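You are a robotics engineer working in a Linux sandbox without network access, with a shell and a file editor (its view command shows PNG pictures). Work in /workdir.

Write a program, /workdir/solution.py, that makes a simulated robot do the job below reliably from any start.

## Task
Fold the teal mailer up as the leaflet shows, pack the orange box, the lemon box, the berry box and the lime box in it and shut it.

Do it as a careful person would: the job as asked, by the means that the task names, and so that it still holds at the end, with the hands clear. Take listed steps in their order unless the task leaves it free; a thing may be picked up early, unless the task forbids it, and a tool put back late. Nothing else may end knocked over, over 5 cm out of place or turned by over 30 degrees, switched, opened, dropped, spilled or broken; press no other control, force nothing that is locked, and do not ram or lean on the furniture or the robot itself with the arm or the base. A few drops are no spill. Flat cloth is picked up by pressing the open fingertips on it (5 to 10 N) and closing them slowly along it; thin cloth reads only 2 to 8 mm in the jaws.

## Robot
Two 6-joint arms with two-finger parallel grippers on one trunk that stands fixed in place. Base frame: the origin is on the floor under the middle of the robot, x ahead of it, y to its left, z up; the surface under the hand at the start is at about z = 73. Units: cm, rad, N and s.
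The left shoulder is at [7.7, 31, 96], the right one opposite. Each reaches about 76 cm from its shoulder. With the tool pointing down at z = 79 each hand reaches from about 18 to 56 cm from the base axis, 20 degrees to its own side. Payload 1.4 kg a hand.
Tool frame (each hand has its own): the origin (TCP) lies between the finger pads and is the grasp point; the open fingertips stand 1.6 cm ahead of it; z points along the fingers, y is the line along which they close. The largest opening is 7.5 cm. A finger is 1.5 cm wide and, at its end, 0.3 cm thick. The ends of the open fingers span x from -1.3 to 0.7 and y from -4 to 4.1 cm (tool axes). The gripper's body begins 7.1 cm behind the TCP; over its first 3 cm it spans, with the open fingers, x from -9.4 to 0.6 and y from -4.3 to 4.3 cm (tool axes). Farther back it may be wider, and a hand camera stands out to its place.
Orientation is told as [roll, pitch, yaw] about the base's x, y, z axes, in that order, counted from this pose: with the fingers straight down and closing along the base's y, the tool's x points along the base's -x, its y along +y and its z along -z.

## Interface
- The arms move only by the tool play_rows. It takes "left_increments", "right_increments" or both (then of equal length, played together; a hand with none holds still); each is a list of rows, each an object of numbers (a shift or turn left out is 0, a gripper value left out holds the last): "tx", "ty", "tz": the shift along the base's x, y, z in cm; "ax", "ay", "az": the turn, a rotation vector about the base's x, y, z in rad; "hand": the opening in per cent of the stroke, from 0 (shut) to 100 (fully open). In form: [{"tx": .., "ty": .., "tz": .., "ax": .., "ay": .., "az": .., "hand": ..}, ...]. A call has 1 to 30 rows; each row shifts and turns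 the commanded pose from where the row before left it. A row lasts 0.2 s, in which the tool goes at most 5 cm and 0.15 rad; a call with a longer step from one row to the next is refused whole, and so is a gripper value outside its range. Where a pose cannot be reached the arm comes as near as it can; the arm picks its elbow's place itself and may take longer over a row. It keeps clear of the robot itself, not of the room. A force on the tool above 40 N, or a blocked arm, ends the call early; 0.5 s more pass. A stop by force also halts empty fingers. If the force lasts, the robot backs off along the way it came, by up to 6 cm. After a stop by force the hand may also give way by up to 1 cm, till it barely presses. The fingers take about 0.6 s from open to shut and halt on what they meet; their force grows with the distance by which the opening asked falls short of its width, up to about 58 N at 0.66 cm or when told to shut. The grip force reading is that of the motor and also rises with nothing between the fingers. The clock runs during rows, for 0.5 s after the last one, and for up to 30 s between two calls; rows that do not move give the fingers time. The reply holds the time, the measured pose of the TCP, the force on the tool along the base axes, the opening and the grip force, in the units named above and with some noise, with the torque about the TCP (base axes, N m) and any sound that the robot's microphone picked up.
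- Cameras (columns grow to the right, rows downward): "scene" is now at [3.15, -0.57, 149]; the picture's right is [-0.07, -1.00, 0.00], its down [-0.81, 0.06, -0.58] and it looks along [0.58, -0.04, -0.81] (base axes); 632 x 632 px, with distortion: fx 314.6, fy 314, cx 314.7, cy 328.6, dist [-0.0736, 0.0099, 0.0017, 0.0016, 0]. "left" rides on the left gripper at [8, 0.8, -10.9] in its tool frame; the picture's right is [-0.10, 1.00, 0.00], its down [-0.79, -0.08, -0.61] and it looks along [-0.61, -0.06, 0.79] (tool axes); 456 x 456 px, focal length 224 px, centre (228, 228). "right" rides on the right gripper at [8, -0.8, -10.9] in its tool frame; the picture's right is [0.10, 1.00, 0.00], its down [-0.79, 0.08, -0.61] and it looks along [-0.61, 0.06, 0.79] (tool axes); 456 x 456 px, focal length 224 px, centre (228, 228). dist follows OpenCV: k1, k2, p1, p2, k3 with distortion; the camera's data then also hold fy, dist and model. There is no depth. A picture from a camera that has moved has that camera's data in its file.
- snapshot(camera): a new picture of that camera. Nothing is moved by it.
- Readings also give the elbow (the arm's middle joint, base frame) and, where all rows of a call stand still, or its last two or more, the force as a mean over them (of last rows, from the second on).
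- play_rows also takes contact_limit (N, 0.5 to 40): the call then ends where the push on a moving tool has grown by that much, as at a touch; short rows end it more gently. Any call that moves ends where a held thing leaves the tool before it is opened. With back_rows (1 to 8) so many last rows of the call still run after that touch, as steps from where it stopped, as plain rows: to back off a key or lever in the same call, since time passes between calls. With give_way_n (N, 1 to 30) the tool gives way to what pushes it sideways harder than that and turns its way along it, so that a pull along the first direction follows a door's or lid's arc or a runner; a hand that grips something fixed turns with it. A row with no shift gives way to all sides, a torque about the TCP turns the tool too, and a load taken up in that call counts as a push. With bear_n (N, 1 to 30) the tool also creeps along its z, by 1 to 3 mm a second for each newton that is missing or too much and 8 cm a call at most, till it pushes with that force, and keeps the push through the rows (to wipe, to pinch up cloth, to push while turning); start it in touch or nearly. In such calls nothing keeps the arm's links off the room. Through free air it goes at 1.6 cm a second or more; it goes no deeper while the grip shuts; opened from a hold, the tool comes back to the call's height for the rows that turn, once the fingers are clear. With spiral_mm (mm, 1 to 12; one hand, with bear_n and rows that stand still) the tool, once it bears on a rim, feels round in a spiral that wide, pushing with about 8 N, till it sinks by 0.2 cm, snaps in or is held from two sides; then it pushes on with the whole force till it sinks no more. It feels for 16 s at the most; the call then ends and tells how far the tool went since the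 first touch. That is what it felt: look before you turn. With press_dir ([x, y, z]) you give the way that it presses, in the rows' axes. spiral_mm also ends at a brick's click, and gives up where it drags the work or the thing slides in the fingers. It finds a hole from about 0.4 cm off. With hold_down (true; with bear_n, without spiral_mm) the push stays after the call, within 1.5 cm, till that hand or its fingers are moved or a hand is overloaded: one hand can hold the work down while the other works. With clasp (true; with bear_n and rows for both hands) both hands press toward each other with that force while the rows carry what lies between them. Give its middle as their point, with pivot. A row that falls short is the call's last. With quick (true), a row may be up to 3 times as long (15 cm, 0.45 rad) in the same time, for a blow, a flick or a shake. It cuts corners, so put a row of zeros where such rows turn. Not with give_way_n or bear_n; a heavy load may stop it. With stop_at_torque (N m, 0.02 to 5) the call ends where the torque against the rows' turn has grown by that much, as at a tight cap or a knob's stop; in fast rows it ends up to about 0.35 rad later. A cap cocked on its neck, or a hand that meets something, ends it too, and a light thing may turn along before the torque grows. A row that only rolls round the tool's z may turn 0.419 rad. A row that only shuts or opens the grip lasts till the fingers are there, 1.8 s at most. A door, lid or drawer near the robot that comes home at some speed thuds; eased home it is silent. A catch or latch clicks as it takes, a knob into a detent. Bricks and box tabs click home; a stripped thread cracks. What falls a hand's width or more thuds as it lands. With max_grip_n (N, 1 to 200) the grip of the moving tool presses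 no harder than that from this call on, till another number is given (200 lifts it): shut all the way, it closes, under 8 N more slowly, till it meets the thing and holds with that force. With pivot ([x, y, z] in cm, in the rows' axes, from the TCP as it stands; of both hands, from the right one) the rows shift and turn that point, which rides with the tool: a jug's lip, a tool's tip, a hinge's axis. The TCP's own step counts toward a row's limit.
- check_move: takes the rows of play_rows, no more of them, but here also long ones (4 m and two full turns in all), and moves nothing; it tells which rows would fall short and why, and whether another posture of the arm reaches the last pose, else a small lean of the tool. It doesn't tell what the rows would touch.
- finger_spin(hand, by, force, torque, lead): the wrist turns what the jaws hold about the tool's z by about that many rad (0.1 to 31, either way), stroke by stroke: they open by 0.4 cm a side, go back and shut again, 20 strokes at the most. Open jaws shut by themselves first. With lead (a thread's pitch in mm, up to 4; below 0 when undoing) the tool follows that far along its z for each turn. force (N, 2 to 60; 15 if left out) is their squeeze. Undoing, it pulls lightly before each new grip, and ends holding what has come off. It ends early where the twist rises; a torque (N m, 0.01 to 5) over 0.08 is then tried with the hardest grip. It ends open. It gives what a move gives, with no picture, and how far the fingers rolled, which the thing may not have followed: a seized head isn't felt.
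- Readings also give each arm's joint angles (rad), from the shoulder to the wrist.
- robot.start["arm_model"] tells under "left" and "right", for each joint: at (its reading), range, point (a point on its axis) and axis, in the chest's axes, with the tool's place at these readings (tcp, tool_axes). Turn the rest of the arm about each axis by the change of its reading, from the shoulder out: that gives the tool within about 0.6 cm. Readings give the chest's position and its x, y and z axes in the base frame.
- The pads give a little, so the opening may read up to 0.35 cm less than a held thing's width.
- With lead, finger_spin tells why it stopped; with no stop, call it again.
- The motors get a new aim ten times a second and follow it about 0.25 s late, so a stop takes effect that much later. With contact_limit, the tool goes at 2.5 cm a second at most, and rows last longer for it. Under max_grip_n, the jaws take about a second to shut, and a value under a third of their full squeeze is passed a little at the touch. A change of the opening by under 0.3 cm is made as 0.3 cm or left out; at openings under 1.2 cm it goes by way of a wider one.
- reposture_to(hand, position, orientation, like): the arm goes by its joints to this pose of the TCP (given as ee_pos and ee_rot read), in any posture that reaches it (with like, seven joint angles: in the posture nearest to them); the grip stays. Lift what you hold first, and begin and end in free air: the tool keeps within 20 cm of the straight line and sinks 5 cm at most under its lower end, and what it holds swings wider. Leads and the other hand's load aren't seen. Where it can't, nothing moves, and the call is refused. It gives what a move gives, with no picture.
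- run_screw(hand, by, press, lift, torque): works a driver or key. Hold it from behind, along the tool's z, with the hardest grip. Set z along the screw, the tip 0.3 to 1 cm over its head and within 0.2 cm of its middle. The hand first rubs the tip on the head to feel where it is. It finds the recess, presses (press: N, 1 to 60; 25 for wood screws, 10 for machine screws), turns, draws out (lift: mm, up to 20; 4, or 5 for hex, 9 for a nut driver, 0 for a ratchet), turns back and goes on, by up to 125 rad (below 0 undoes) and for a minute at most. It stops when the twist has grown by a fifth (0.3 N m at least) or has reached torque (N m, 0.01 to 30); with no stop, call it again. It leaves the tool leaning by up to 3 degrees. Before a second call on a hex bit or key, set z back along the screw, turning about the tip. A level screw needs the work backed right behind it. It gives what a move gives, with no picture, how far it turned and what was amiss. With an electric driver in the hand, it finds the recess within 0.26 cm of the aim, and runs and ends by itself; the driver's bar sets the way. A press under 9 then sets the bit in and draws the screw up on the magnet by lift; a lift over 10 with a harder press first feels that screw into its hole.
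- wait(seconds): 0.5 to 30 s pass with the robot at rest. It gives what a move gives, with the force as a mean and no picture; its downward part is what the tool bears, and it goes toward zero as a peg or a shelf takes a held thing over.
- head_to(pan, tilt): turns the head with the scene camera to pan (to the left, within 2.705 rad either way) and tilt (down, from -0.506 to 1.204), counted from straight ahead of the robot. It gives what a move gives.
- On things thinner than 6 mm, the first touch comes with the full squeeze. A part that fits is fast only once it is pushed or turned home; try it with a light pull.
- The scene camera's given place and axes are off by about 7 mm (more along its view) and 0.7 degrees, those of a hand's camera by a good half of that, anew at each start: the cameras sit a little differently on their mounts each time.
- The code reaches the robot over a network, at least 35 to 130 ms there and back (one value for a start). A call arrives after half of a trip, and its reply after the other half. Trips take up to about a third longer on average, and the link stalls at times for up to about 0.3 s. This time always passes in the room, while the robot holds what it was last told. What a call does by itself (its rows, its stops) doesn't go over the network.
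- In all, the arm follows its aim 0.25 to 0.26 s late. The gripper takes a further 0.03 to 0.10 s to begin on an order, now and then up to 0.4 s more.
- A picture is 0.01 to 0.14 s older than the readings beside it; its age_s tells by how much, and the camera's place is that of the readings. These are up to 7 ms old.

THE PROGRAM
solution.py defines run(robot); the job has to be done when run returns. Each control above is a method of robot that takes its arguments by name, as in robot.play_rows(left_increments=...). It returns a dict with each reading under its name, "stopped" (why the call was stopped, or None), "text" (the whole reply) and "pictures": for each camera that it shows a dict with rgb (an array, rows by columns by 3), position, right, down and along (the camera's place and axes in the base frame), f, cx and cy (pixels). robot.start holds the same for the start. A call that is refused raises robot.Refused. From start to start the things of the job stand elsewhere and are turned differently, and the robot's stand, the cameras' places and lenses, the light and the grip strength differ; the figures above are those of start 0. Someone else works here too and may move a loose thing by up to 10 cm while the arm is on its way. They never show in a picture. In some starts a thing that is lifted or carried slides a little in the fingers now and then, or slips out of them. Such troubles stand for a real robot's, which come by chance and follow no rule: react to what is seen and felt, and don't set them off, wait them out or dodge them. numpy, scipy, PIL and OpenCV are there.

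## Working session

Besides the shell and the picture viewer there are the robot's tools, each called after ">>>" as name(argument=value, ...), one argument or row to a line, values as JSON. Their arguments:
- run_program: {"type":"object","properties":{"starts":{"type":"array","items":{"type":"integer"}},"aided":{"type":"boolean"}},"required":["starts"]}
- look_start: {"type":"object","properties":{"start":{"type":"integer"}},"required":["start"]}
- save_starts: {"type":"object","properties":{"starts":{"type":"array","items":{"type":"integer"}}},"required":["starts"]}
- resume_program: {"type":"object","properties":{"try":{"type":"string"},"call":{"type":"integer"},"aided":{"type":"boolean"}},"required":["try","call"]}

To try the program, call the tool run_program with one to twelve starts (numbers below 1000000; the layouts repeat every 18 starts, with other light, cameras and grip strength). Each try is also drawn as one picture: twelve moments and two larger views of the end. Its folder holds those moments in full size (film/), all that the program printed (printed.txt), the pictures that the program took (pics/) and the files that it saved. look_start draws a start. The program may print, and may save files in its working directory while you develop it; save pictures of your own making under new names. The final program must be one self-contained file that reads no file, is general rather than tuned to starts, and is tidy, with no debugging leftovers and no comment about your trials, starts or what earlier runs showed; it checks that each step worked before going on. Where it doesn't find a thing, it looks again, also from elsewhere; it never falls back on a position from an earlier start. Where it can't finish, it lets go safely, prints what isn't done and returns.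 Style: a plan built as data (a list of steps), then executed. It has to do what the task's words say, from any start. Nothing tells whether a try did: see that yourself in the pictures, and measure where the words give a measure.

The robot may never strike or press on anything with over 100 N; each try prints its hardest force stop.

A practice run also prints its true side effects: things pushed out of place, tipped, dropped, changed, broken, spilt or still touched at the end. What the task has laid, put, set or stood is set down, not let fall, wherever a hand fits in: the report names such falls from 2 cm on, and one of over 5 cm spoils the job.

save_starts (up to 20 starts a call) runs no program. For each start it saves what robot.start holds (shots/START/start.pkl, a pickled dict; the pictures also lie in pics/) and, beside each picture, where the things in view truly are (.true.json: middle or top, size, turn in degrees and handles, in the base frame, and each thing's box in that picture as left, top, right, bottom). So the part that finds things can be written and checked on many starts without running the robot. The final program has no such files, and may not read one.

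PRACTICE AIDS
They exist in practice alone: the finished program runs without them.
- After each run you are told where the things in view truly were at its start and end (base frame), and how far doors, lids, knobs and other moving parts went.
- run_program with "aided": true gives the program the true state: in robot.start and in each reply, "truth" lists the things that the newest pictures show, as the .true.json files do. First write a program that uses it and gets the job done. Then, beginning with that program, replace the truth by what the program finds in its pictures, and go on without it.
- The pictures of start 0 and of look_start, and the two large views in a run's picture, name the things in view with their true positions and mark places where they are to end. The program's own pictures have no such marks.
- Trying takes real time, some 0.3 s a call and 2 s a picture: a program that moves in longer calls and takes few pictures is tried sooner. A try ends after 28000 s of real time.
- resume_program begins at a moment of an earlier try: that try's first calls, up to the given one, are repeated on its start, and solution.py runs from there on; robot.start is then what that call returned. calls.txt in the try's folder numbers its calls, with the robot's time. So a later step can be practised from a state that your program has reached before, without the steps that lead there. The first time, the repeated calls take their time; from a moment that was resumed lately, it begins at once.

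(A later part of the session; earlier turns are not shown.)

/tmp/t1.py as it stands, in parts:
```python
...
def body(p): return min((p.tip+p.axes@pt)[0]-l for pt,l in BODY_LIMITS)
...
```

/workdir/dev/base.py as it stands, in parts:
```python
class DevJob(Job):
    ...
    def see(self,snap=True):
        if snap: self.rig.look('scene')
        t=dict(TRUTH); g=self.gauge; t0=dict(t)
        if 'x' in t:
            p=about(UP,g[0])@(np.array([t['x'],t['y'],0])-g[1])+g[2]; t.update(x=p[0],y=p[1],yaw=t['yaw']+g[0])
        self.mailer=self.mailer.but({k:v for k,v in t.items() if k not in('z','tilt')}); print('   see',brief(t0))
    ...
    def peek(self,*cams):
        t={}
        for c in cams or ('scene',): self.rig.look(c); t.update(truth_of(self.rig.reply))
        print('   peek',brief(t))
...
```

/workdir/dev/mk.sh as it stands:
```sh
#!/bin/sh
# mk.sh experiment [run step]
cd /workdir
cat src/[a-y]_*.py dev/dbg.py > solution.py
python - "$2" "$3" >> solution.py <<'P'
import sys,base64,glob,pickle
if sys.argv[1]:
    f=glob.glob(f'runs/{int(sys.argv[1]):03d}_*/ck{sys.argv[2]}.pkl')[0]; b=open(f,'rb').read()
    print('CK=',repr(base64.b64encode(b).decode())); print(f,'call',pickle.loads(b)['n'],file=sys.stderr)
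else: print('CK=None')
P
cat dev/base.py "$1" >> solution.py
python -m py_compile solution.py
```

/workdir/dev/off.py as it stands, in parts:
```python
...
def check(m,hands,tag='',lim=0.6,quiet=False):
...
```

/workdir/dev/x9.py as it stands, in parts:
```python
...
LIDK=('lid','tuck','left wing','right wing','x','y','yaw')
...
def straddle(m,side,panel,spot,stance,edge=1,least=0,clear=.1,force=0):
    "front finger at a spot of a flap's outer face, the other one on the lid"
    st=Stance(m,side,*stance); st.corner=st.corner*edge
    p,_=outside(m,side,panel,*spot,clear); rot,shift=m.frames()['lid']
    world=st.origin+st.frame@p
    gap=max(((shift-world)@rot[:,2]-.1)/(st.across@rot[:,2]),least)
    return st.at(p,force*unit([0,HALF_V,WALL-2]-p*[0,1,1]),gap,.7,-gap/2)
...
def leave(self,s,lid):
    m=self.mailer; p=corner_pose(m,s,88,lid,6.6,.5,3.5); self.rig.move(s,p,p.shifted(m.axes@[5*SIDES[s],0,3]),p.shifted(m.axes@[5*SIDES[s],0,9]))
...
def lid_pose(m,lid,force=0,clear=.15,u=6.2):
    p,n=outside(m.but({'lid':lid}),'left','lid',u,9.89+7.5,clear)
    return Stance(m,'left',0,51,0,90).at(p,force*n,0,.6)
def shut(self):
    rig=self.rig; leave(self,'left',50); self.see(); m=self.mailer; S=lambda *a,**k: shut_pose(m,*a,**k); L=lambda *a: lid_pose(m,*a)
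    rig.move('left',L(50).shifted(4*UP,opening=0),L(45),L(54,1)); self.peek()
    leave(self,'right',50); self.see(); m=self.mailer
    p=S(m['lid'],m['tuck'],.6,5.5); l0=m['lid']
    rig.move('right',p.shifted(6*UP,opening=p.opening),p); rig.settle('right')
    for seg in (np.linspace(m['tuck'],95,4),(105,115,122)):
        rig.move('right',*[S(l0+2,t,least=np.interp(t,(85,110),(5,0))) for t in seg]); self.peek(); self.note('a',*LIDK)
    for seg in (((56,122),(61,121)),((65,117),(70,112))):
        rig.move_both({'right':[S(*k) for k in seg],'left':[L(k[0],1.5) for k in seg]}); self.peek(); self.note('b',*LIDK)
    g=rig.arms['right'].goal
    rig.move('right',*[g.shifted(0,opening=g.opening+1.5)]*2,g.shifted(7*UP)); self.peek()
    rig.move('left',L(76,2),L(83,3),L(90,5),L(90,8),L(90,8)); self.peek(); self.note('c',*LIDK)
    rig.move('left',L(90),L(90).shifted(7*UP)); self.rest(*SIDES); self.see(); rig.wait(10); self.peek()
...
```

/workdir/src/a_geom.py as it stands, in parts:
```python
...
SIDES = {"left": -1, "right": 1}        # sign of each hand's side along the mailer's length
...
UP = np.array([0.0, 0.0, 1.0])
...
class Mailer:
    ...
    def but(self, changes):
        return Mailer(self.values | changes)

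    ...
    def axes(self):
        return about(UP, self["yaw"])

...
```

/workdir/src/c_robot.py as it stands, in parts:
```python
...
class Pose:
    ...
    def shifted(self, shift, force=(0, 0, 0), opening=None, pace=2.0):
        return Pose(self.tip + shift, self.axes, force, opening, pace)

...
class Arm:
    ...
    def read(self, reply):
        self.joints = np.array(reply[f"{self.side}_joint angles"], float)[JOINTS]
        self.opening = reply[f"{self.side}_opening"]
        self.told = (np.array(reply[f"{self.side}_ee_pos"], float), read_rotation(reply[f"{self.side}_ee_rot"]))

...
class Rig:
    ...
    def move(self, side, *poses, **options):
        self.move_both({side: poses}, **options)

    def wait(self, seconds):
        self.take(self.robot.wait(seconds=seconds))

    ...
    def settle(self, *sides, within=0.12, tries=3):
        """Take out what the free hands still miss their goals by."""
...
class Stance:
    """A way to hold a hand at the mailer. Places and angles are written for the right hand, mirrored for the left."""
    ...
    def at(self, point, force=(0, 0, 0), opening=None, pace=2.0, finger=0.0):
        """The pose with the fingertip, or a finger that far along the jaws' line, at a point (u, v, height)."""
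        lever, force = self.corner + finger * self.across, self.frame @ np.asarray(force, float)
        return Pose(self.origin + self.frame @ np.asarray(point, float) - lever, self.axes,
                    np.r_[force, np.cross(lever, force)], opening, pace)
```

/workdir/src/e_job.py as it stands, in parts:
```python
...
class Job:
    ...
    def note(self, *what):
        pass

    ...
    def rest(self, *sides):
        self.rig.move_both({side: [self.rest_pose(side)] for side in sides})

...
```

```bash
cd /workdir; cat dev/off.py dev/k.py /tmp/t1.py; ls runs/072*; ls runs/072*/pics; cat runs/072*/printed.txt
```

```text
import pickle,sys
exec(''.join(open(f'/workdir/{f}').read() for f in ('src/a_geom.py','src/b_vision.py','src/c_robot.py','src/d_cal.py','src/e_job.py','dev/dbg.py')))
START=pickle.load(open('/workdir/shots/0/start.pkl','rb'))
ARMS={h:Arm(START,h) for h in SIDES}
from scipy.spatial import cKDTree
def _box(x0,x1,y0,y1,s0,s1,h=0.6):
    g=lambda a,b:np.linspace(a,b,max(2,int((b-a)/h)+1))
    P=np.stack(np.meshgrid(g(x0,x1),g(y0,y1),g(s0,s1),indexing='ij'),-1)
    k=np.zeros(P.shape[:3],bool); k[[0,-1]]=k[:,[0,-1]]=k[:,:,[0,-1]]=True
    return P[k]
def _finger():
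    P=[]
    for s in np.arange(0,8.71,0.3):
        w=np.interp(s,[0,5.1,6.2,6.9],[1.1,4.6,6.6,9.9]); t=np.interp(s,[0,2,3.5,5,7,8.7],[.25,.55,1.0,1.7,2.7,2.9])
        for x in np.linspace(0.55-w,0.55,int(w/.35)+2): P+=[(x,0,s),(x,t,s)]
        for y in np.arange(.3,t,.35): P+=[(.55,y,s),(.55-w,y,s)]
    return np.array(P)
FING=_finger()
_a=np.linspace(0,2*np.pi,20,endpoint=False)
PARTS={'body':_box(-9.4,.6,-4.5,4.5,8.7,11.5),'motor':np.array([(-4.4+3*np.cos(a),3*np.sin(a),s) for a in _a for s in np.arange(11.5,19,1)]),
 'cam':np.vstack([_box(6.5,9.8,-2,2,11,14.2),_box(-1,7,-.4,.4,12.3,13)])}
_sph=unit(np.random.default_rng(0).normal(size=(80,3)))
def cloud(h,pose,op,near=None):
    f=lambda P:pose.tip+(P*[1,1,-1])@pose.axes.T
    C={k:f(v) for k,v in PARTS.items()}
    F=np.vstack([FING+[0,op/2,0],FING*[1,-1,1]-[0,op/2,0]])
    C['tip']=f(F[F[:,2]<1.6]); C['fing']=f(F[F[:,2]>=1.6])
    q=ARMS[h].solve(pose,near,margin=0.0)
    if q is not None:
        p=ARMS[h].chain.links(q)[2]
        C['wrist']=np.vstack([c+3.8*_sph for c in (p[3],p[4],p[5],(p[3]+p[4])/2,(p[4]+p[5])/2)])
        C['arm']=np.vstack([p[k]+t*(p[k+1]-p[k])+3.5*_sph[:40] for k in (1,2) for t in np.linspace(0,1,8)])
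    return C,q
def pdist(P,name,fr):
    rot,sh=fr[name]; L=(P-sh)@rot; O=PANELS[name][3][:,:2]; A,B=O,np.roll(O,-1,0); d=B-A
    t=np.clip(((L[:,None,:2]-A)*d).sum(-1)/(d*d).sum(-1),0,1); e=np.linalg.norm(L[:,None,:2]-A-t[...,None]*d,axis=-1).min(1)
    c=((A[:,1]>L[:,1:2])!=(B[:,1]>L[:,1:2]))&(L[:,:1]<A[:,0]+(L[:,1:2]-A[:,1])*d[:,0]/(d[:,1]+1e-12))
    return np.hypot(np.where(c.sum(1)%2==1,0,e),L[:,2])
def check(m,hands,tag='',lim=0.6,quiet=False):
    "hands: side -> (pose, opening)"
    fr=m.frames(); out=[]; Cs={}
    for h,(pose,op) in hands.items():
        C,q=cloud(h,pose,op); Cs[h]=C
        if q is None: out.append(f'{h[0]}:UNREACH')
        else:
            lo,hi=ARMS[h].chain.limits.T; lo=lo.copy(); lo[2]=.35; mg=np.degrees(np.minimum(q-lo,hi-q))
            if mg.min()<8: out.append(f'{h[0]}:j{mg.argmin()}={mg.min():.0f}')
        for k,P in C.items():
            z=P[:,2].min()-TABLE_Z
            if k not in('tip','fing') and z<2 or k=='fing' and z<0.3: out.append(f'{h[0]}.{k}-table {z:.1f}')
            if k in('wrist','motor','body','cam'):
                d=np.hypot(np.maximum(P[:,0]-16,0),np.maximum(np.abs(P[:,2]-89)-1.5,0)).min()
                if d<3: out.append(f'{h[0]}.{k}-plate {d:.1f}')
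            if k=='tip': continue
            for n in PANELS:
                d=pdist(P,n,fr).min()
                if d<lim: out.append(f"{h[0]}.{k}-{''.join(w[0] for w in n.split()) if ' ' in n else n} {d:.1f}")
    if len(Cs)==2:
        d=cKDTree(np.vstack(list(Cs['left'].values()))).query(np.vstack(list(Cs['right'].values())))[0].min()
        if d<4: out.append(f'HANDS {d:.1f}')
    if not quiet: print(tag,'; '.join(out) or 'ok')
    return Cs,out
def draw(scenes,path='/tmp/g.png',sc=7):
    rows=[]
    for m,hands in scenes:
        Cs,_=check(m,hands,quiet=True); row=[]
        for ia,ib,ca,cb in((0,2,0,12),(1,2,0,12),(0,1,0,0)):
            im=np.full((46*sc if 0 else 40*sc,56*sc,3),255,np.uint8)
            px=lambda P:np.round(np.c_[(m.local(P)[:,ia]-ca+28)*sc,(20-m.local(P)[:,ib]+cb)*sc]).astype(np.int32)
            for h,C in Cs.items():
                for k,P in C.items():
                    if k!='arm':
                        for p in px(P): cv2.circle(im,tuple(map(int,p)),0,(200,0,0) if h=='left' else (0,0,200),-1)
            for O in m.outlines().values(): cv2.polylines(im,[px(O)],True,(0,130,0),1)
            row.append(im)
        rows.append(np.hstack(row))
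    cv2.imwrite(path,np.vstack(rows)[...,::-1])
def hp(m,h,p,yaw=0,pitch=0,lean=0,toward=90,op=0,finger=0):
    return Stance(m,h,yaw,pitch,lean,toward).at(p,finger=finger),op
import json,glob
from PIL import Image
def loadpic(path):
    d=json.load(open(path[:-4]+'.json')); d['rgb']=np.array(Image.open(path).convert('RGB')); return d
def loadview(path,start,arms,near=None):
    cam=path[:-4].split('_')[-1]; pic=loadpic(path); v=View(cam,pic)
    if cam!='scene':
        p0=start['pictures'][cam]; v0=View(cam,p0); a=arms[cam]
        t,R=a.chain.pose(np.array(start[f'{cam}_joint angles'])[JOINTS])
        Rm=R.T@v0.axes; pm=R.T@(v0.position-t)
        Rt=v.axes@Rm.T; a.joints,miss=a.chain.solve(v.position-Rt@pm,Rt,MIDDLE); a.lead=np.zeros(6); v.ride_on(a)
    return v
def overlay(v,m,sc=1):
    im=cv2.resize(v.rgb,None,fx=sc,fy=sc,interpolation=cv2.INTER_CUBIC)
    for O in m.outlines().values():
        D=np.vstack([np.linspace(a,b,8) for a,b in zip(O,np.roll(O,-1,0))])
        if ((D-v.position)@v.axes[:,2]).min()>1: cv2.polylines(im,[np.round(((v.project(D)+.5)*sc-.5)*16).astype(np.int32)],True,(255,0,0),1,cv2.LINE_AA,4)
    return im
class Fake:
    def __init__(s,start): s.start=start
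exec(open('/workdir/dev/off.py').read())
m=Mailer(dict(x=38.5,y=0,yaw=-90,back=85,front=84)).but({'right wing':22})
def sweep(m,side,panel,K,other=None,op=0):
    for k in K:
        mm=m.but({panel:k[0]}); p,_=outside(mm,side,panel,*k[1:4])
        H={side:(Stance(mm,side,*k[4:]).at(p),op)}
        if other: H[OTHER[side]]=other
        check(mm,H,f'{k[0]} {p.round(1)}',lim=.3)
def score(mm,side,pose,op,panel,skip=(),wings=(0,25)):
    C,q=cloud(side,pose,op)
    if q is None: return -9,'reach'
    lo,hi=ARMS[side].chain.limits.T; lo=lo.copy(); lo[2]=.35
    S={'joint':np.degrees(np.minimum(q-lo,hi-q)).min()/5}
    P=np.vstack([C[k][::3] for k in('body','cam','motor')]+[C['fing'][::4]]); 
    S['table']=min(C[k][:,2].min() for k in('body','cam','motor','wrist'))-TABLE_Z-.5
    W=np.vstack([C[k] for k in('wrist','motor','body','cam')]); S['plate']=np.hypot(np.maximum(W[:,0]-16,0),np.maximum(np.abs(W[:,2]-89)-1.5,0)).min()-2
    fr=mm.frames()
    for n in PANELS:
        if n not in skip and n!=panel and n!='floor' and not n.startswith(OTHER[side]) and not(n.split()[-1] in('outer','rim','inner') and mm[side+' outer']==0): S[n]=pdist(P,n,fr).min()
    k=min(S,key=S.get); return S[k],k
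exec(open('/workdir/dev/k.py').read()); DevJob=type('D',(),{})
exec(open('/workdir/dev/x6.py').read())
B=dict(x=41,y=0,yaw=-90,back=90,front=90)
for s in SIDES: B.update({f'{s} outer':90,f'{s} rim':90,f'{s} inner':90,f'{s} front ear':90,f'{s} back ear':90})
M=Mailer(B)
def body(p): return min((p.tip+p.axes@pt)[0]-l for pt,l in BODY_LIMITS)
if __name__=='__main__':
  for pitch in (40,48,56):
    for w in (0,45,90,100,110):
        m=M.but({'left wing':w,'right wing':w})
        H={s:(wing_pose(m,s,w,pitch=pitch,d=2.1),0.2) for s in SIDES}
        o=check(m,H,quiet=True)[1]; print(pitch,w,round(body(H['right'][0]),1),[x for x in o if x[0]!='l' and 'fing-rw' not in x])
  for pitch in (35,50,65):
   for u in (4,):
    for lid,t in ((0,0),(0,45),(0,90),(0,115),(-15,0),(-15,115),(-15,130),(-25,145)):
        ref=M.but({'lid':0,'tuck':0}); m=M.but({'lid':lid,'tuck':t,'left wing':60,'right wing':60})
        p=riding(m,ref,'tuck',Stance(ref,'right',0,pitch).at([u,HALF_V,14.66+2.0]))
        o=check(m,{'right':(p,.2)},quiet=True)[1]; print('tuck',pitch,u,lid,t,round(body(p),1),[x for x in o if 'fing-tuck' not in x])
calls.txt
ck69.pkl
ck70.pkl
film
film.png
pics
printed.txt
solution.py
589_scene.json
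589_scene.png
594_scene.json
594_scene.png
596_scene.json
596_scene.png
598_scene.json
598_scene.png
600_scene.json
600_scene.png
602_scene.json
602_scene.png
604_scene.json
604_scene.png
608_scene.json
608_scene.png
610_scene.json
610_scene.png
612_scene.json
612_scene.png
614_scene.json
614_scene.png
[69 c510] lower
   at  L(-9.3 5.0 12.2|0.0 0.1 -0.1 o3.8 g0 F-1 -3 -0) R(9.3 4.9 12.3|0.1 0.1 -0.0 o3.8 g0 F0 4 -0) -1.2 69.6 60.5 62.8 41.6 -0.8 -86
   peek x=41.6 y=-0.8 yaw=-86 rw=91.8 lw=94.8 tuck=69.6 rr=90.5 lr=89.5 ri=88.6 ro=89.5 li=89.6 lo=89.5
   in  L(-7.0 4.1 12.2|-0.1 0.2 -0.0 o3.4 g0 F-2 -2 -0) R(7.1 4.1 12.3|0.3 0.1 0.1 o3.3 g0 F1 -2 0) -1.4 69.6 94.8 91.8 41.6 -0.8 -86
   peek x=41.5 y=-0.8 yaw=-87 lw=96.8 rw=91.4 lr=89.5 rr=90.5 tuck=69.5 lid=25.4 li=89.6 lo=89.5 ri=88.6 ro=89.5
   lid  L(-7.0 1.0 10.8|-0.0 0.5 0.5 o3.0 g1 F-0 1 1) R(7.3 1.0 11.0|0.3 0.5 0.7 o3.0 g0 F-0 3 -0) 25.4 69.5 96.8 91.4 41.5 -0.8 -87
   peek x=42.8 y=-1 yaw=-88 rw=91 lw=95.5 rr=90.5 lr=89.5 ri=88.6 ro=89.5 lo=89.5 tuck=69.4 lid=52.7 front=90.1
   lid  L(-6.9 -0.3 8.0|0.1 0.4 0.3 o3.1 g0 F-0 1 3) R(7.4 -0.6 8.1|0.4 0.1 0.4 o3.0 g0 F-0 1 2) 52.7 69.4 95.5 91 42.8 -1 -88
[70 c519] shut
   see x=42.8 y=-1 yaw=-88 rw=90 lw=87.5 rr=90.5 lr=89.5 tuck=69.4 lid=52 ro=89.5 ri=88.6 lo=89.4 li=89.6 back=91.5 front=90.1
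   peek rw=89.6 lw=87.6 rr=90.5 lr=89.5 ro=89.5 lid=55.2 lo=89.4 tuck=69.4 front=90.1 back=91.5
   see x=42.8 y=-1 yaw=-88 rw=87.6 lw=87.6 rr=90.5 lr=89.5 tuck=69.4 lid=55.3 ro=89.5 ri=88.6 lo=89.4 li=89.6 back=91.5 front=90.1
   peek lw=87.7 tuck=85.8 lr=89.5 rw=87.7 lid=55.8 rr=90.5 lo=89.4 front=90.1 ro=89.4 back=91.5
   a  L(-5.9 -1.5 9.5|-0.0 -0.2 -0.3 o0.0 g19 F-1 2 0) R(3.4 -2.2 8.9|0.0 0.9 0.6 o4.2 g1 F0 -3 2) 55.8 85.8 87.7 87.7 nan nan nan
   peek x=44.4 y=0.1 yaw=-71 lw=87.7 tuck=90.3 lr=89.5 rw=87.7 lid=56.7 rr=90.5 lo=89.4 front=90.1 ro=89.5 back=91.5
   a  L(-5.9 -1.6 9.5|-0.0 -0.3 -0.4 o0.0 g18 F0 3 1) R(3.4 -0.3 8.8|-0.0 1.6 1.0 o3.6 g0 F1 -3 1) 56.7 90.3 87.7 87.7 44.4 0.1 -71
   peek lw=87.9 tuck=84 lr=89.5 rw=87.9 lid=62.2 rr=90.5 lo=89.4 front=90.1 ro=89.5 back=91.5
   b  L(-6.0 -2.1 8.8|-0.1 -0.2 -0.3 o0.0 g18 F-0 2 2) R(3.5 -0.4 8.1|0.1 1.6 0.8 o3.9 g0 F0 -1 1) 62.2 84 87.9 87.9 nan nan nan
   peek lr=89.5 lw=88.2 tuck=70.8 rw=88.2 rr=90.5 lo=89.4 lid=72.7 front=90.1 ro=89.5 back=91.5
   b  L(-6.0 -2.6 7.5|-0.2 -0.3 -0.6 o0.0 g19 F1 1 2) R(3.5 -0.3 7.1|0.2 1.7 1.0 o5.0 g0 F-1 -1 1) 72.7 70.8 88.2 88.2 nan nan nan
Traceback (most recent call last):
  File "solution.py", line 1065, in run
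    def run(robot): drive(robot,DevJob,PLAN)
                    ~~~~~^^^^^^^^^^^^^^^^^^^
  File "solution.py", line 907, in drive
    try: getattr(job,step[0])(*step[1:])
         ~~~~~~~~~~~~~~~~~~~~^^^^^^^^^^^
  File "solution.py", line 1046, in shut
    rig.move('right',*[g.shifted(0,opening=g.opening+1.5)]*2,g.shifted(7*UP)); self.peek()
                                           ~~~~~~~~~^~~~
TypeError: unsupported operand type(s) for +: 'NoneType' and 'float'
```

View /workdir/runs/072_start5/film.png

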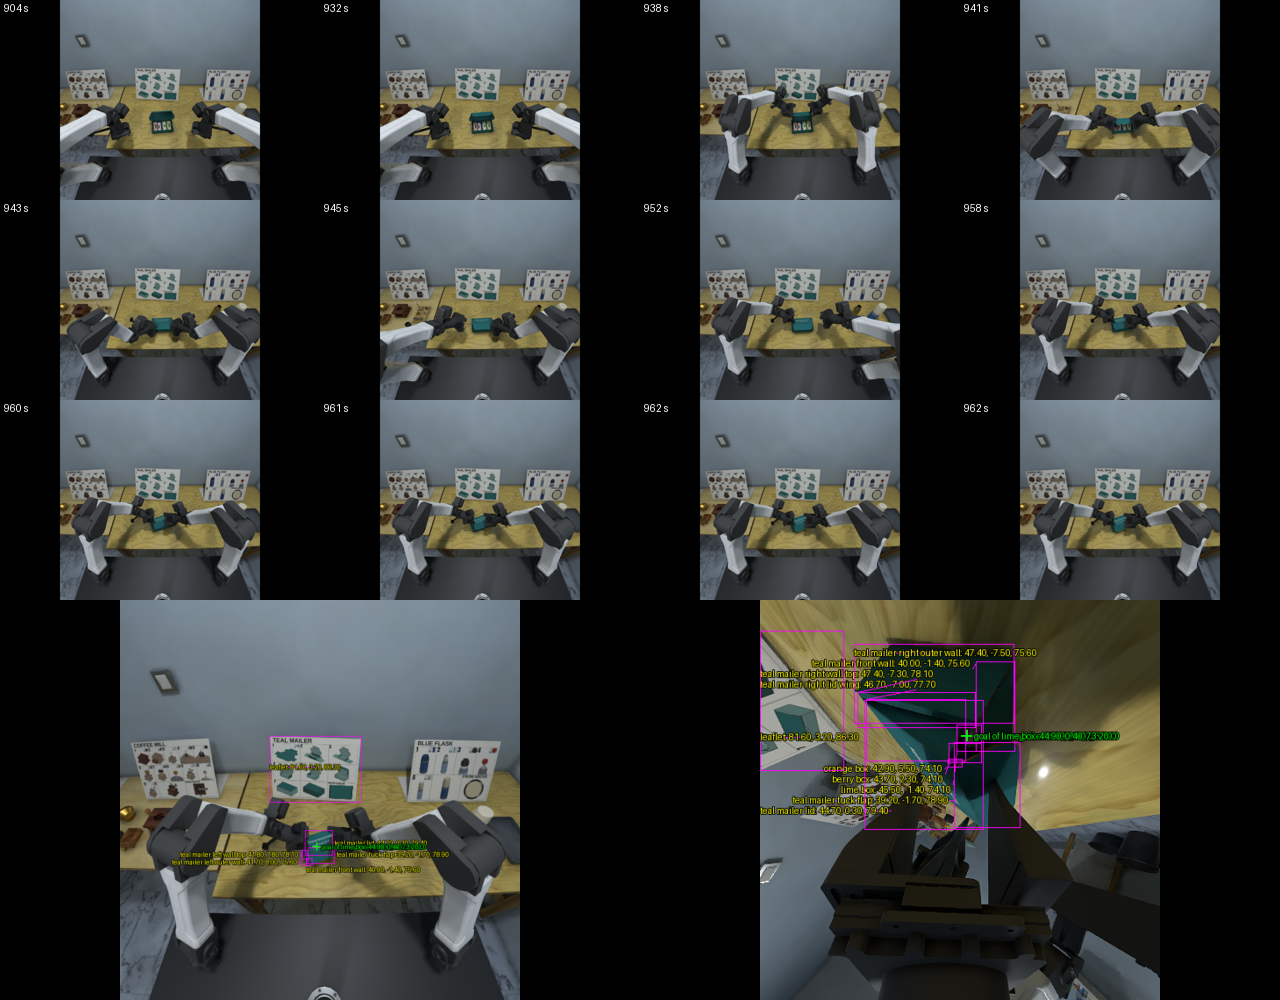

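```bash
cd /workdir; cat > dev/x10.py <<'E'
def trainlid(self):
    rig=self.rig; leave(self,'left',50); self.see(); m=self.mailer; L=lambda *a: lid_pose(m,*a,u=5.0)
    rig.move('left',L(50).shifted(4*UP,opening=0),L(45),L(54,1))
    leave(self,'right',50); self.rest('right')
    rig.move('left',L(62,1),L(70,1),L(78,1.5),L(85,1.5)); self.peek(); rig.wait(10)
    rig.move('left',L(75),L(60),L(45),L(38),L(38).shifted(5*UP)); self.rest('left'); self.see(); rig.wait(5); self.peek()
def S2(m,lid,tuck,clear=.1,least=0,along=3.2,f=0):
    return straddle(m.but({'lid':lid,'tuck':tuck}),'right','tuck',(1.0,19.47+along),(0,35,20,90),1,least,clear,f)
def enter(self):
    rig=self.rig; self.see(); m=self.mailer; S=lambda *a,**k: S2(m,*a,**k); l0=m['lid']
    st=Stance(m,'left',0,45)
    rig.move('left',st.at([6,7.5,9],opening=0,pace=None),st.at([-2.5,7,3.2])); rig.settle('left'); rig.move('left',st.at([-2.5,5.8,3.2],pace=.5)); self.note('stop',*LIDK)
    p=S(l0,m['tuck'],.6,5.5)
    rig.move('right',p.shifted(m.axes@[5,0,6],opening=p.opening,pace=None),p.shifted(3*UP),p,max_grip_n=30); rig.settle('right')
    for seg in (np.linspace(m['tuck'],95,4),(105,115,124)):
        rig.move('right',*[S(l0+4,t,least=np.interp(t,(85,110),(5,0)),f=(t-m['tuck'])/30) for t in seg]); self.peek(); self.note('a',*LIDK)
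    for seg in (((56,124),(61,123)),((66,119),(71,113))):
        rig.move('right',*[S(*k,f=1.7,along=np.interp(k[0],(61,71),(3.2,2.6))) for k in seg]); self.peek(); self.note('b',*LIDK)
    p=S(72,95,.3,along=2.2)
    rig.move('right',p,p.shifted(0,opening=p.opening+1),p.shifted(7*UP)); self.peek(); self.rest('right')
    g=rig.arms['left'].goal; rig.move('left',g.shifted(m.axes@[0,1,0]),g.shifted(m.axes@[-8,1.5,8])); self.rest('left'); self.see()
def home(self):
    rig=self.rig; m=self.mailer; L=lambda *a: lid_pose(m,*a,u=0)
    p=L(m['lid']-8); rig.move('left',p.shifted(6*UP,opening=0,pace=None),p,L(76,1),L(83,2),L(90,4),L(90,8),L(90,8)); self.peek(); rig.wait(5)
    rig.move('left',L(90),L(90).shifted(7*UP)); self.rest(*SIDES); self.see(); rig.wait(20); self.peek()
for f in (trainlid,enter,home): setattr(DevJob,f.__name__,f)
E
cat > /tmp/t2.py <<'E'
import sys; sys.argv=['x']; __name__='x'
exec(open('/tmp/t1.py').read())
exec(open('/workdir/dev/x9.py').read()); exec(open('/workdir/dev/x10.py').read())
M=M.but({'x':42.8,'left wing':88,'right wing':88,'tuck':70})
for lid,t in ((45,70),(49,124),(61,123),(71,113)):
    m=M.but({'lid':lid,'tuck':t}); p=S2(m,lid,t); b=Stance(m,'left',0,45).at([-2.5,5.8,3.2])
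    print(lid,t,round(p.opening,1),round(body(p),1),check(m,{'right':(p,p.opening),'left':(b,0)},quiet=True)[1])
E
python /tmp/t2.py
(cat dev/x9.py dev/x10.py; echo "PLAN=[()]*70+[('trainlid',),('enter',),('home',)]
def run(robot): drive(robot,DevJob,PLAN)") > /tmp/e.py; sh dev/mk.sh /tmp/e.py 72 70
```

```text
45 70 3.4 10.4 ['l.body-lid 0.5', 'l.fing-back 0.2', 'l.fing-lid 0.2', 'HANDS 2.8']
49 124 3.2 12.3 ['l.fing-back 0.2', 'l.fing-lid 0.2', 'HANDS 0.9']
61 123 3.8 12.0 ['r.fing-tuck 0.5', 'l.fing-back 0.2', 'l.fing-lid 0.2', 'HANDS 1.1']
71 113 4.9 11.9 ['r.fing-tuck 0.5', 'l.fing-back 0.2', 'l.fing-lid 0.2', 'HANDS 0.9']runs/072_start5/ck70.pkl call 519
```

```bash
cd /workdir; cat > /tmp/t2.py <<'E'
import sys; sys.argv=['x']; __name__='x'
exec(open('/tmp/t1.py').read())
exec(open('/workdir/dev/x9.py').read()); exec(open('/workdir/dev/x10.py').read())
M=M.but({'x':42,'left wing':88,'right wing':88,'tuck':70})
def gap(m,H):
    Cs,o=check(m,H,quiet=True,lim=.4); 
    d=cKDTree(np.vstack(list(Cs['left'].values()))).query(np.vstack(list(Cs['right'].values())))[0].min()
    return round(d,1),[x for x in o if 'HANDS' not in x and x[:9] not in('l.fing-ba','r.fing-tu')]
for pl,ul,yl,pr,lr in itertools.product((55,65),(-1.5,0),(0,15),(40,50),(20,32)):
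    out=[]
    for lid,t in ((49,124),(71,113)):
        m=M.but({'lid':lid,'tuck':t}); p=straddle(m,'right','tuck',(1.0,19.47+3.2),(0,pr,lr,90)); b=Stance(m,'left',yl,pl).at([ul,5.8 if yl==0 else 5.3,3.2])
        out.append(gap(m,{'right':(p,p.opening),'left':(b,0)}))
    print(pl,ul,yl,pr,lr,out)
E
python /tmp/t2.py
```

```text
55 -1.5 0 40 20 [(np.float64(1.9), ['l.body-lid 0.0', 'l.cam-table 1.9', 'l.fing-lid 0.0']), (np.float64(1.5), ['l.cam-table 1.9', 'l.fing-lid 0.0'])]
55 -1.5 0 40 32 [(np.float64(3.7), ['l.body-lid 0.0', 'l.cam-table 1.9', 'l.fing-lid 0.0']), (np.float64(4.5), ['l.cam-table 1.9', 'l.fing-lid 0.0'])]
55 -1.5 0 50 20 [(np.float64(2.6), ['l.body-lid 0.0', 'l.cam-table 1.9', 'l.fing-lid 0.0']), (np.float64(2.1), ['l.cam-table 1.9', 'l.fing-lid 0.0'])]
55 -1.5 0 50 32 [(np.float64(3.9), ['l.body-lid 0.0', 'l.cam-table 1.9', 'l.fing-lid 0.0']), (np.float64(5.0), ['l.cam-table 1.9', 'l.fing-lid 0.0'])]
55 -1.5 15 40 20 [(np.float64(2.5), ['l.cam-table 1.9', 'l.fing-lid 0.1']), (np.float64(1.9), ['l.cam-table 1.9', 'l.fing-lid 0.1'])]
55 -1.5 15 40 32 [(np.float64(4.1), ['l.cam-table 1.9', 'l.fing-lid 0.1']), (np.float64(4.9), ['l.cam-table 1.9', 'l.fing-lid 0.1'])]
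55 -1.5 15 50 20 [(np.float64(3.4), ['l.cam-table 1.9', 'l.fing-lid 0.1']), (np.float64(2.9), ['l.cam-table 1.9', 'l.fing-lid 0.1'])]
55 -1.5 15 50 32 [(np.float64(4.2), ['l.cam-table 1.9', 'l.fing-lid 0.1']), (np.float64(5.1), ['l.cam-table 1.9', 'l.fing-lid 0.1'])]
55 0 0 40 20 [(np.float64(2.8), ['l.body-lid 0.0', 'l.body-lw 0.3', 'l.cam-table 1.9', 'l.fing-lid 0.0']), (np.float64(2.0), ['l.cam-table 1.9', 'l.fing-lid 0.0'])]
55 0 0 40 32 [(np.float64(4.2), ['l.body-lid 0.0', 'l.body-lw 0.3', 'l.cam-table 1.9', 'l.fing-lid 0.0']), (np.float64(5.0), ['l.cam-table 1.9', 'l.fing-lid 0.0'])]
55 0 0 50 20 [(np.float64(3.7), ['l.body-lid 0.0', 'l.body-lw 0.3', 'l.cam-table 1.9', 'l.fing-lid 0.0']), (np.float64(3.2), ['l.cam-table 1.9', 'l.fing-lid 0.0'])]
55 0 0 50 32 [(np.float64(4.6), ['l.body-lid 0.0', 'l.body-lw 0.3', 'l.cam-table 1.9', 'l.fing-lid 0.0']), (np.float64(5.6), ['l.cam-table 1.9', 'l.fing-lid 0.0'])]
55 0 15 40 20 [(np.float64(3.5), ['l.cam-table 1.9', 'l.fing-lid 0.1']), (np.float64(2.6), ['l.cam-table 1.9', 'l.fing-lid 0.1'])]
55 0 15 40 32 [(np.float64(4.7), ['l.cam-table 1.9', 'l.fing-lid 0.1']), (np.float64(5.4), ['l.cam-table 1.9', 'l.fing-lid 0.1'])]
55 0 15 50 20 [(np.float64(4.0), ['l.cam-table 1.9', 'l.fing-lid 0.1']), (np.float64(3.8), ['l.cam-table 1.9', 'l.fing-lid 0.1'])]
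55 0 15 50 32 [(np.float64(4.8), ['l.cam-table 1.9', 'l.fing-lid 0.1']), (np.float64(5.4), ['l.cam-table 1.9', 'l.fing-lid 0.1'])]
65 -1.5 0 40 20 [(np.float64(3.4), ['l.body-lid 0.0', 'l.body-lw 0.1', 'l.cam-table -0.5', 'l.fing-lid 0.0']), (np.float64(2.5), ['l.cam-table -0.5', 'l.fing-lid 0.0'])]
65 -1.5 0 40 32 [(np.float64(4.4), ['l.body-lid 0.0', 'l.body-lw 0.1', 'l.cam-table -0.5', 'l.fing-lid 0.0']), (np.float64(5.2), ['l.cam-table -0.5', 'l.fing-lid 0.0'])]
65 -1.5 0 50 20 [(np.float64(4.0), ['l.body-lid 0.0', 'l.body-lw 0.1', 'l.cam-table -0.5', 'l.fing-lid 0.0']), (np.float64(3.9), ['l.cam-table -0.5', 'l.fing-lid 0.0'])]
65 -1.5 0 50 32 [(np.float64(4.5), ['l.body-lid 0.0', 'l.body-lw 0.1', 'l.cam-table -0.5', 'l.fing-lid 0.0']), (np.float64(5.3), ['l.cam-table -0.5', 'l.fing-lid 0.0'])]
65 -1.5 15 40 20 [(np.float64(4.2), ['l.body-lid 0.1', 'l.body-lw 0.2', 'l.cam-table -0.5', 'l.fing-lid 0.1']), (np.float64(3.6), ['l.cam-table -0.5', 'l.fing-lid 0.1'])]
65 -1.5 15 40 32 [(np.float64(4.9), ['l.body-lid 0.1', 'l.body-lw 0.2', 'l.cam-table -0.5', 'l.fing-lid 0.1']), (np.float64(5.4), ['l.cam-table -0.5', 'l.fing-lid 0.1'])]
65 -1.5 15 50 20 [(np.float64(4.4), ['l.body-lid 0.1', 'l.body-lw 0.2', 'l.cam-table -0.5', 'l.fing-lid 0.1']), (np.float64(4.2), ['l.cam-table -0.5', 'l.fing-lid 0.1'])]
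65 -1.5 15 50 32 [(np.float64(5.0), ['l.body-lid 0.1', 'l.body-lw 0.2', 'l.cam-table -0.5', 'l.fing-lid 0.1']), (np.float64(5.4), ['l.cam-table -0.5', 'l.fing-lid 0.1'])]
65 0 0 40 20 [(np.float64(4.6), ['l.body-lid 0.2', 'l.body-lw 0.1', 'l.cam-table -0.5', 'l.fing-lid 0.0', 'l.fing-lw 0.1']), (np.float64(3.5), ['l.cam-table -0.5', 'l.fing-lid 0.0'])]
65 0 0 40 32 [(np.float64(5.1), ['l.body-lid 0.2', 'l.body-lw 0.1', 'l.cam-table -0.5', 'l.fing-lid 0.0', 'l.fing-lw 0.1']), (np.float64(5.8), ['l.cam-table -0.5', 'l.fing-lid 0.0'])]
65 0 0 50 20 [(np.float64(4.8), ['l.body-lid 0.2', 'l.body-lw 0.1', 'l.cam-table -0.5', 'l.fing-lid 0.0', 'l.fing-lw 0.1']), (np.float64(4.7), ['l.cam-table -0.5', 'l.fing-lid 0.0'])]
65 0 0 50 32 [(np.float64(5.3), ['l.body-lid 0.2', 'l.body-lw 0.1', 'l.cam-table -0.5', 'l.fing-lid 0.0', 'l.fing-lw 0.1']), (np.float64(5.9), ['l.cam-table -0.5', 'l.fing-lid 0.0'])]
65 0 15 40 20 [(np.float64(5.1), ['l.cam-table -0.5', 'l.fing-lid 0.1']), (np.float64(4.5), ['l.cam-table -0.5', 'l.fing-lid 0.1'])]
65 0 15 40 32 [(np.float64(5.6), ['l.cam-table -0.5', 'l.fing-lid 0.1']), (np.float64(5.8), ['l.cam-table -0.5', 'l.fing-lid 0.1'])]
65 0 15 50 20 [(np.float64(5.3), ['l.cam-table -0.5', 'l.fing-lid 0.1']), (np.float64(4.6), ['l.cam-table -0.5', 'l.fing-lid 0.1'])]
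65 0 15 50 32 [(np.float64(5.8), ['l.cam-table -0.5', 'l.fing-lid 0.1']), (np.float64(5.8), ['l.cam-table -0.5', 'l.fing-lid 0.1'])]
```

```bash
cd /workdir; python - <<'E'
s=open('dev/x10.py').read()
s=s.replace("(1.0,19.47+along),(0,35,20,90)","(1.5,19.47+along),(0,45,32,90)")
s=s.replace("st=Stance(m,'left',0,45)","st=Stance(m,'left',22,54)").replace("st.at([6,7.5,9],opening=0,pace=None),st.at([-2.5,7,3.2])","st.at([9,7.5,9],opening=0,pace=None),st.at([4,7,3.6]),st.at([-.7,6.5,3.4])").replace("st.at([-2.5,5.8,3.2],pace=.5)","st.at([-.7,5.3,3.4],pace=.5)")
s=s.replace("l0=m['lid']\n    st=","l0=max(m['lid'],48)\n    st=").replace("p=S(l0,m['tuck'],.6,5.5)","p=S(m['lid'],m['tuck'],.6,5.5)")
open('dev/x10.py','w').write(s)
E
(cat dev/x9.py dev/x10.py; echo "PLAN=[()]*70+[('trainlid',),('enter',),('home',)]
def run(robot): drive(robot,DevJob,PLAN)") > /tmp/e.py; sh dev/mk.sh /tmp/e.py 72 70
```

```text
runs/072_start5/ck70.pkl call 519
```

>>> resume_program(
  try="072_start5",
  call=519,
  aided=true,
)

```text
start 5: the program ran to its end; ended at 1047 s after 45 calls; force stops 0; side effects: none; picture: runs/073_start5/film.png
truly, at the start (base frame, cm): teal mailer middle [37.2, 0.6, 73.1], turned -57.0 degrees; orange box middle [46.4, 32.7, 73.9], turned 145.0 degrees; teal mailer inside top [37.6, 0.8, 73.2], turned -57.0 degrees; lemon box middle [54.5, -17.8, 73.9], turned -93.0 degrees; berry box middle [61.9, 18.7, 73.9], turned -51.0 degrees; lime box middle [52.3, -29.8, 73.9], turned 125.0 degrees; teal mailer left outer wall middle [31.4, 9.7, 73.1], turned to -0.0 degrees (shut 90.0, open 0.0); teal mailer left wall top middle [29.9, 12.0, 73.1], turned to -0.0 degrees (shut 90.0, open 0.0); teal mailer left inner wall middle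 [28.5, 14.3, 73.1], turned to -0.0 degrees (shut 90.0, open 0.0); teal mailer left back ear middle [37.9, 13.1, 73.1], turned to 0.0 degrees (shut 90.0, open 0.0); teal mailer left front ear middle [25.7, 5.3, 73.1], turned to -0.0 degrees (shut 90.0, open 0.0); teal mailer back wall middle [43.5, 4.6, 73.1], turned to -0.0 degrees (shut 90.0, open 0.0); teal mailer front wall middle [31.0, -3.3, 73.1], turned to 0.0 degrees (shut 90.0, open 0.0); teal mailer left lid wing middle [44.7, 16.4, 73.1], turned to 0.0 degrees (shut 90.0, open 0.0); flask cup middle [47.5, -60.0, 89.6], turned -90.0 degrees; teal mailer lid middle [49.6, 8.5, 73.1], turned to -0.0 degrees (shut 90.0, open 0.0)
truly, at the end (base frame, cm): berry box middle [42.8, 1.5, 74.1], turned 2.0 degrees; teal mailer right lid wing middle [42.7, -8.2, 78.6], turned to 87.9 degrees (shut 90.0, open 0.0); teal mailer right wall top middle [43.2, -8.8, 78.1], turned to 90.4 degrees (shut 90.0, open 0.0); teal mailer left lid wing middle [42.3, 6.8, 78.6], turned to 87.9 degrees (shut 90.0, open 0.0); teal mailer left wall top middle [42.7, 7.4, 78.1], turned to 89.5 degrees (shut 90.0, open 0.0); teal mailer right outer wall middle [43.2, -9.0, 75.6], turned to 89.5 degrees (shut 90.0, open 0.0); teal mailer tuck flap middle [37.2, -0.9, 81.2], turned to 55.6 degrees (shut 90.0, open 0.0); teal mailer left outer wall middle [42.7, 7.6, 75.6], turned to 89.5 degrees (shut 90.0, open 0.0); teal mailer front wall middle [38.1, -0.9, 75.6], turned to 91.0 degrees (shut 90.0, open 0.0); teal mailer lid middle [43.4, -0.7, 80.2], turned to 62.3 degrees (shut 90.0, open 0.0); teal mailer back wall middle [47.8, -0.6, 75.6], turned to 91.5 degrees (shut 90.0, open 0.0); flask cup middle [47.5, -60.0, 89.6],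 turned -90.0 degrees; parts board middle [55.0, 55.0, 74.1], turned -90.0 degrees
truly, parts that move: teal mailer left outer wall turns from 90 (shut) to 0 (open) degrees: -0 at the start, -0 to 89.5 on the way, 89.5 at the end; teal mailer left wall top turns from 90 (shut) to 0 (open) degrees: -0 at the start, -0 to 89.5 on the way, 89.5 at the end; teal mailer left inner wall turns from 90 (shut) to 0 (open) degrees: -0 at the start, -0 to 89.6 on the way, 89.6 at the end; teal mailer left back ear turns from 90 (shut) to 0 (open) degrees: 0 at the start, 0 to 0 on the way, 0 at the end; teal mailer left front ear turns from 90 (shut) to 0 (open) degrees: -0 at the start, -0 to -0 on the way, -0 at the end; teal mailer back wall turns from 90 (shut) to 0 (open) degrees: -0 at the start, -0 to 91.6 on the way, 91.5 at the end; teal mailer front wall turns from 90 (shut) to 0 (open) degrees: 0 at the start, 0 to 91.6 on the way, 91 at the end; teal mailer left lid wing turns from 90 (shut) to 0 (open) degrees: 0 at the start, 0 to 96.8 on the way, 87.9 at the end
[70 c519] trainlid
   see rw=90.2 rr=90.5 ro=89.5 tuck=69.4 lid=51.9 front=90.1 back=91.5 lw=87.5 lr=89.5 lo=89.4 li=89.6
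   peek lr=89.5 lw=88.6 li=89.6 lo=89.5 lid=85.2 tuck=63.1 front=90.2 back=91.5 rw=88.6 rr=90.5 ro=89.5
   see rw=88 rr=90.5 ro=89.5 tuck=62.1 lid=66.2 front=90.5 back=91.5 lw=88 lr=89.5 lo=89.5 li=89.6
   peek rw=88 rr=90.5 ro=89.5 lr=89.5 tuck=62.1 lw=88 lo=89.5 li=89.6 front=90.5 lid=66.2 back=91.5
[71 c532] enter
   see rw=88 rr=90.5 ro=89.5 tuck=62.1 lid=66.2 front=90.5 back=91.5 lw=88 lr=89.5 lo=89.5 li=89.6
   stop  L(0.9 5.5 3.5|-0.1 0.3 -0.3 o0.0 g18 F1 4 -1) 65.7 62.1 88 88 nan nan nan
   peek back=91.4 tuck=96.7 lid=65.9 front=90.5 rw=88 rr=90.5 ro=89.5 lw=88 li=89.6 lr=89.5 lo=89.5
   a  L(0.9 5.4 3.5|-0.1 0.2 -0.4 o0.0 g18 F-0 4 -0) R(0.9 -3.2 6.8|-0.2 0.4 0.4 o4.4 g0 F0 -1 1) 65.9 96.7 88 88 nan nan nan
   peek back=91.5 tuck=98.4 lid=66.4 front=91.5 rw=88 rr=90.5 lw=88 ro=89.5 li=89.6 lr=89.5 lo=89.5
   a  L(1.0 6.2 3.4|-0.0 1.0 -0.4 o0.0 g19 F-0 5 -2) R(0.4 -2.2 7.1|-0.7 -0.0 0.8 o3.6 g4 F1 -6 3) 66.4 98.4 88 88 nan nan nan
   dbg 545 right 4 [[0.2, 0.2, 1.7], [-0.2, -0.1, 0.5], [-0.2, -0.1, 0.5], [-1.0, -0.4, -2.2]] [39.16, -2.48, 81.98] [-0.4, -0.9, 0.1] 3.0 0.3 other [0.7, 0.3, -0.1] stopped in row 3 (right hand): the held thing left the tool; the comma
   peek back=91.3 tuck=95 lid=63.2 front=90.9 rw=87.9 rr=90.5 lw=87.9 li=89.6 lr=89.5 ro=89.5 lo=89.5
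   b  L(1.1 6.6 3.5|0.1 1.5 -0.4 o0.0 g18 F-0 1 -1) R(0.8 -2.2 8.1|-0.3 0.2 0.5 o3.3 g0 F0 -0 1) 63.2 95 87.9 87.9 nan nan nan
   peek back=91.3 tuck=93.8 lid=66.7 front=90.8 rw=88 rr=90.5 lw=88 ro=89.5 li=89.6 lr=89.5 lo=89.5
   b  L(1.1 6.6 3.5|0.1 1.5 -0.4 o0.0 g19 F-1 1 -0) R(0.9 -2.5 7.3|-0.2 0.6 0.7 o3.3 g0 F0 0 4) 66.7 93.8 88 88 nan nan nan
   peek back=91.4 lid=65.9 tuck=69.5 lw=88 li=89.6 lr=89.5 lo=89.5 rw=88 rr=90.5 ro=89.5 front=90.8
   see rw=88 rr=90.5 ro=89.5 tuck=69.5 lid=65.9 front=90.7 back=91.4 lw=88 lr=89.5 lo=89.5 li=89.6
[72 c555] home
   peek lid=87 front=91.6 tuck=54.3 lw=88.6 lr=89.5 back=91.6 li=89.6 rw=88.6 lo=89.5 rr=90.5 ro=89.5
   see rw=87.9 rr=90.4 ro=89.5 tuck=55.6 lid=62.3 front=91 back=91.5 lw=87.9 lr=89.5 lo=89.5 li=89.6 ri=88.7
   peek rw=87.9 rr=90.4 lw=87.9 lr=89.5 ro=89.5 tuck=55.6 lo=89.5 li=89.6 front=91 lid=62.3 back=91.5
[73 call 564] end
```

```bash
cd /workdir; python - <<'E'
s=open('dev/x10.py').read()
s=s.replace("L(62,1),L(70,1),L(78,1.5),L(85,1.5)); self.peek(); rig.wait(10)","L(62,1),L(70,1)); self.peek(); rig.wait(3)").replace("L(75),L(60),L(45)","L(60),L(45)")
open('dev/x10.py','w').write(s)
E
(cat dev/x9.py dev/x10.py; echo "PLAN=[()]*70+[('trainlid',),('enter',),('home',)]
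def run(robot): drive(robot,DevJob,PLAN)") > /tmp/e.py; sh dev/mk.sh /tmp/e.py 72 70
```

```text
runs/072_start5/ck70.pkl call 519
```

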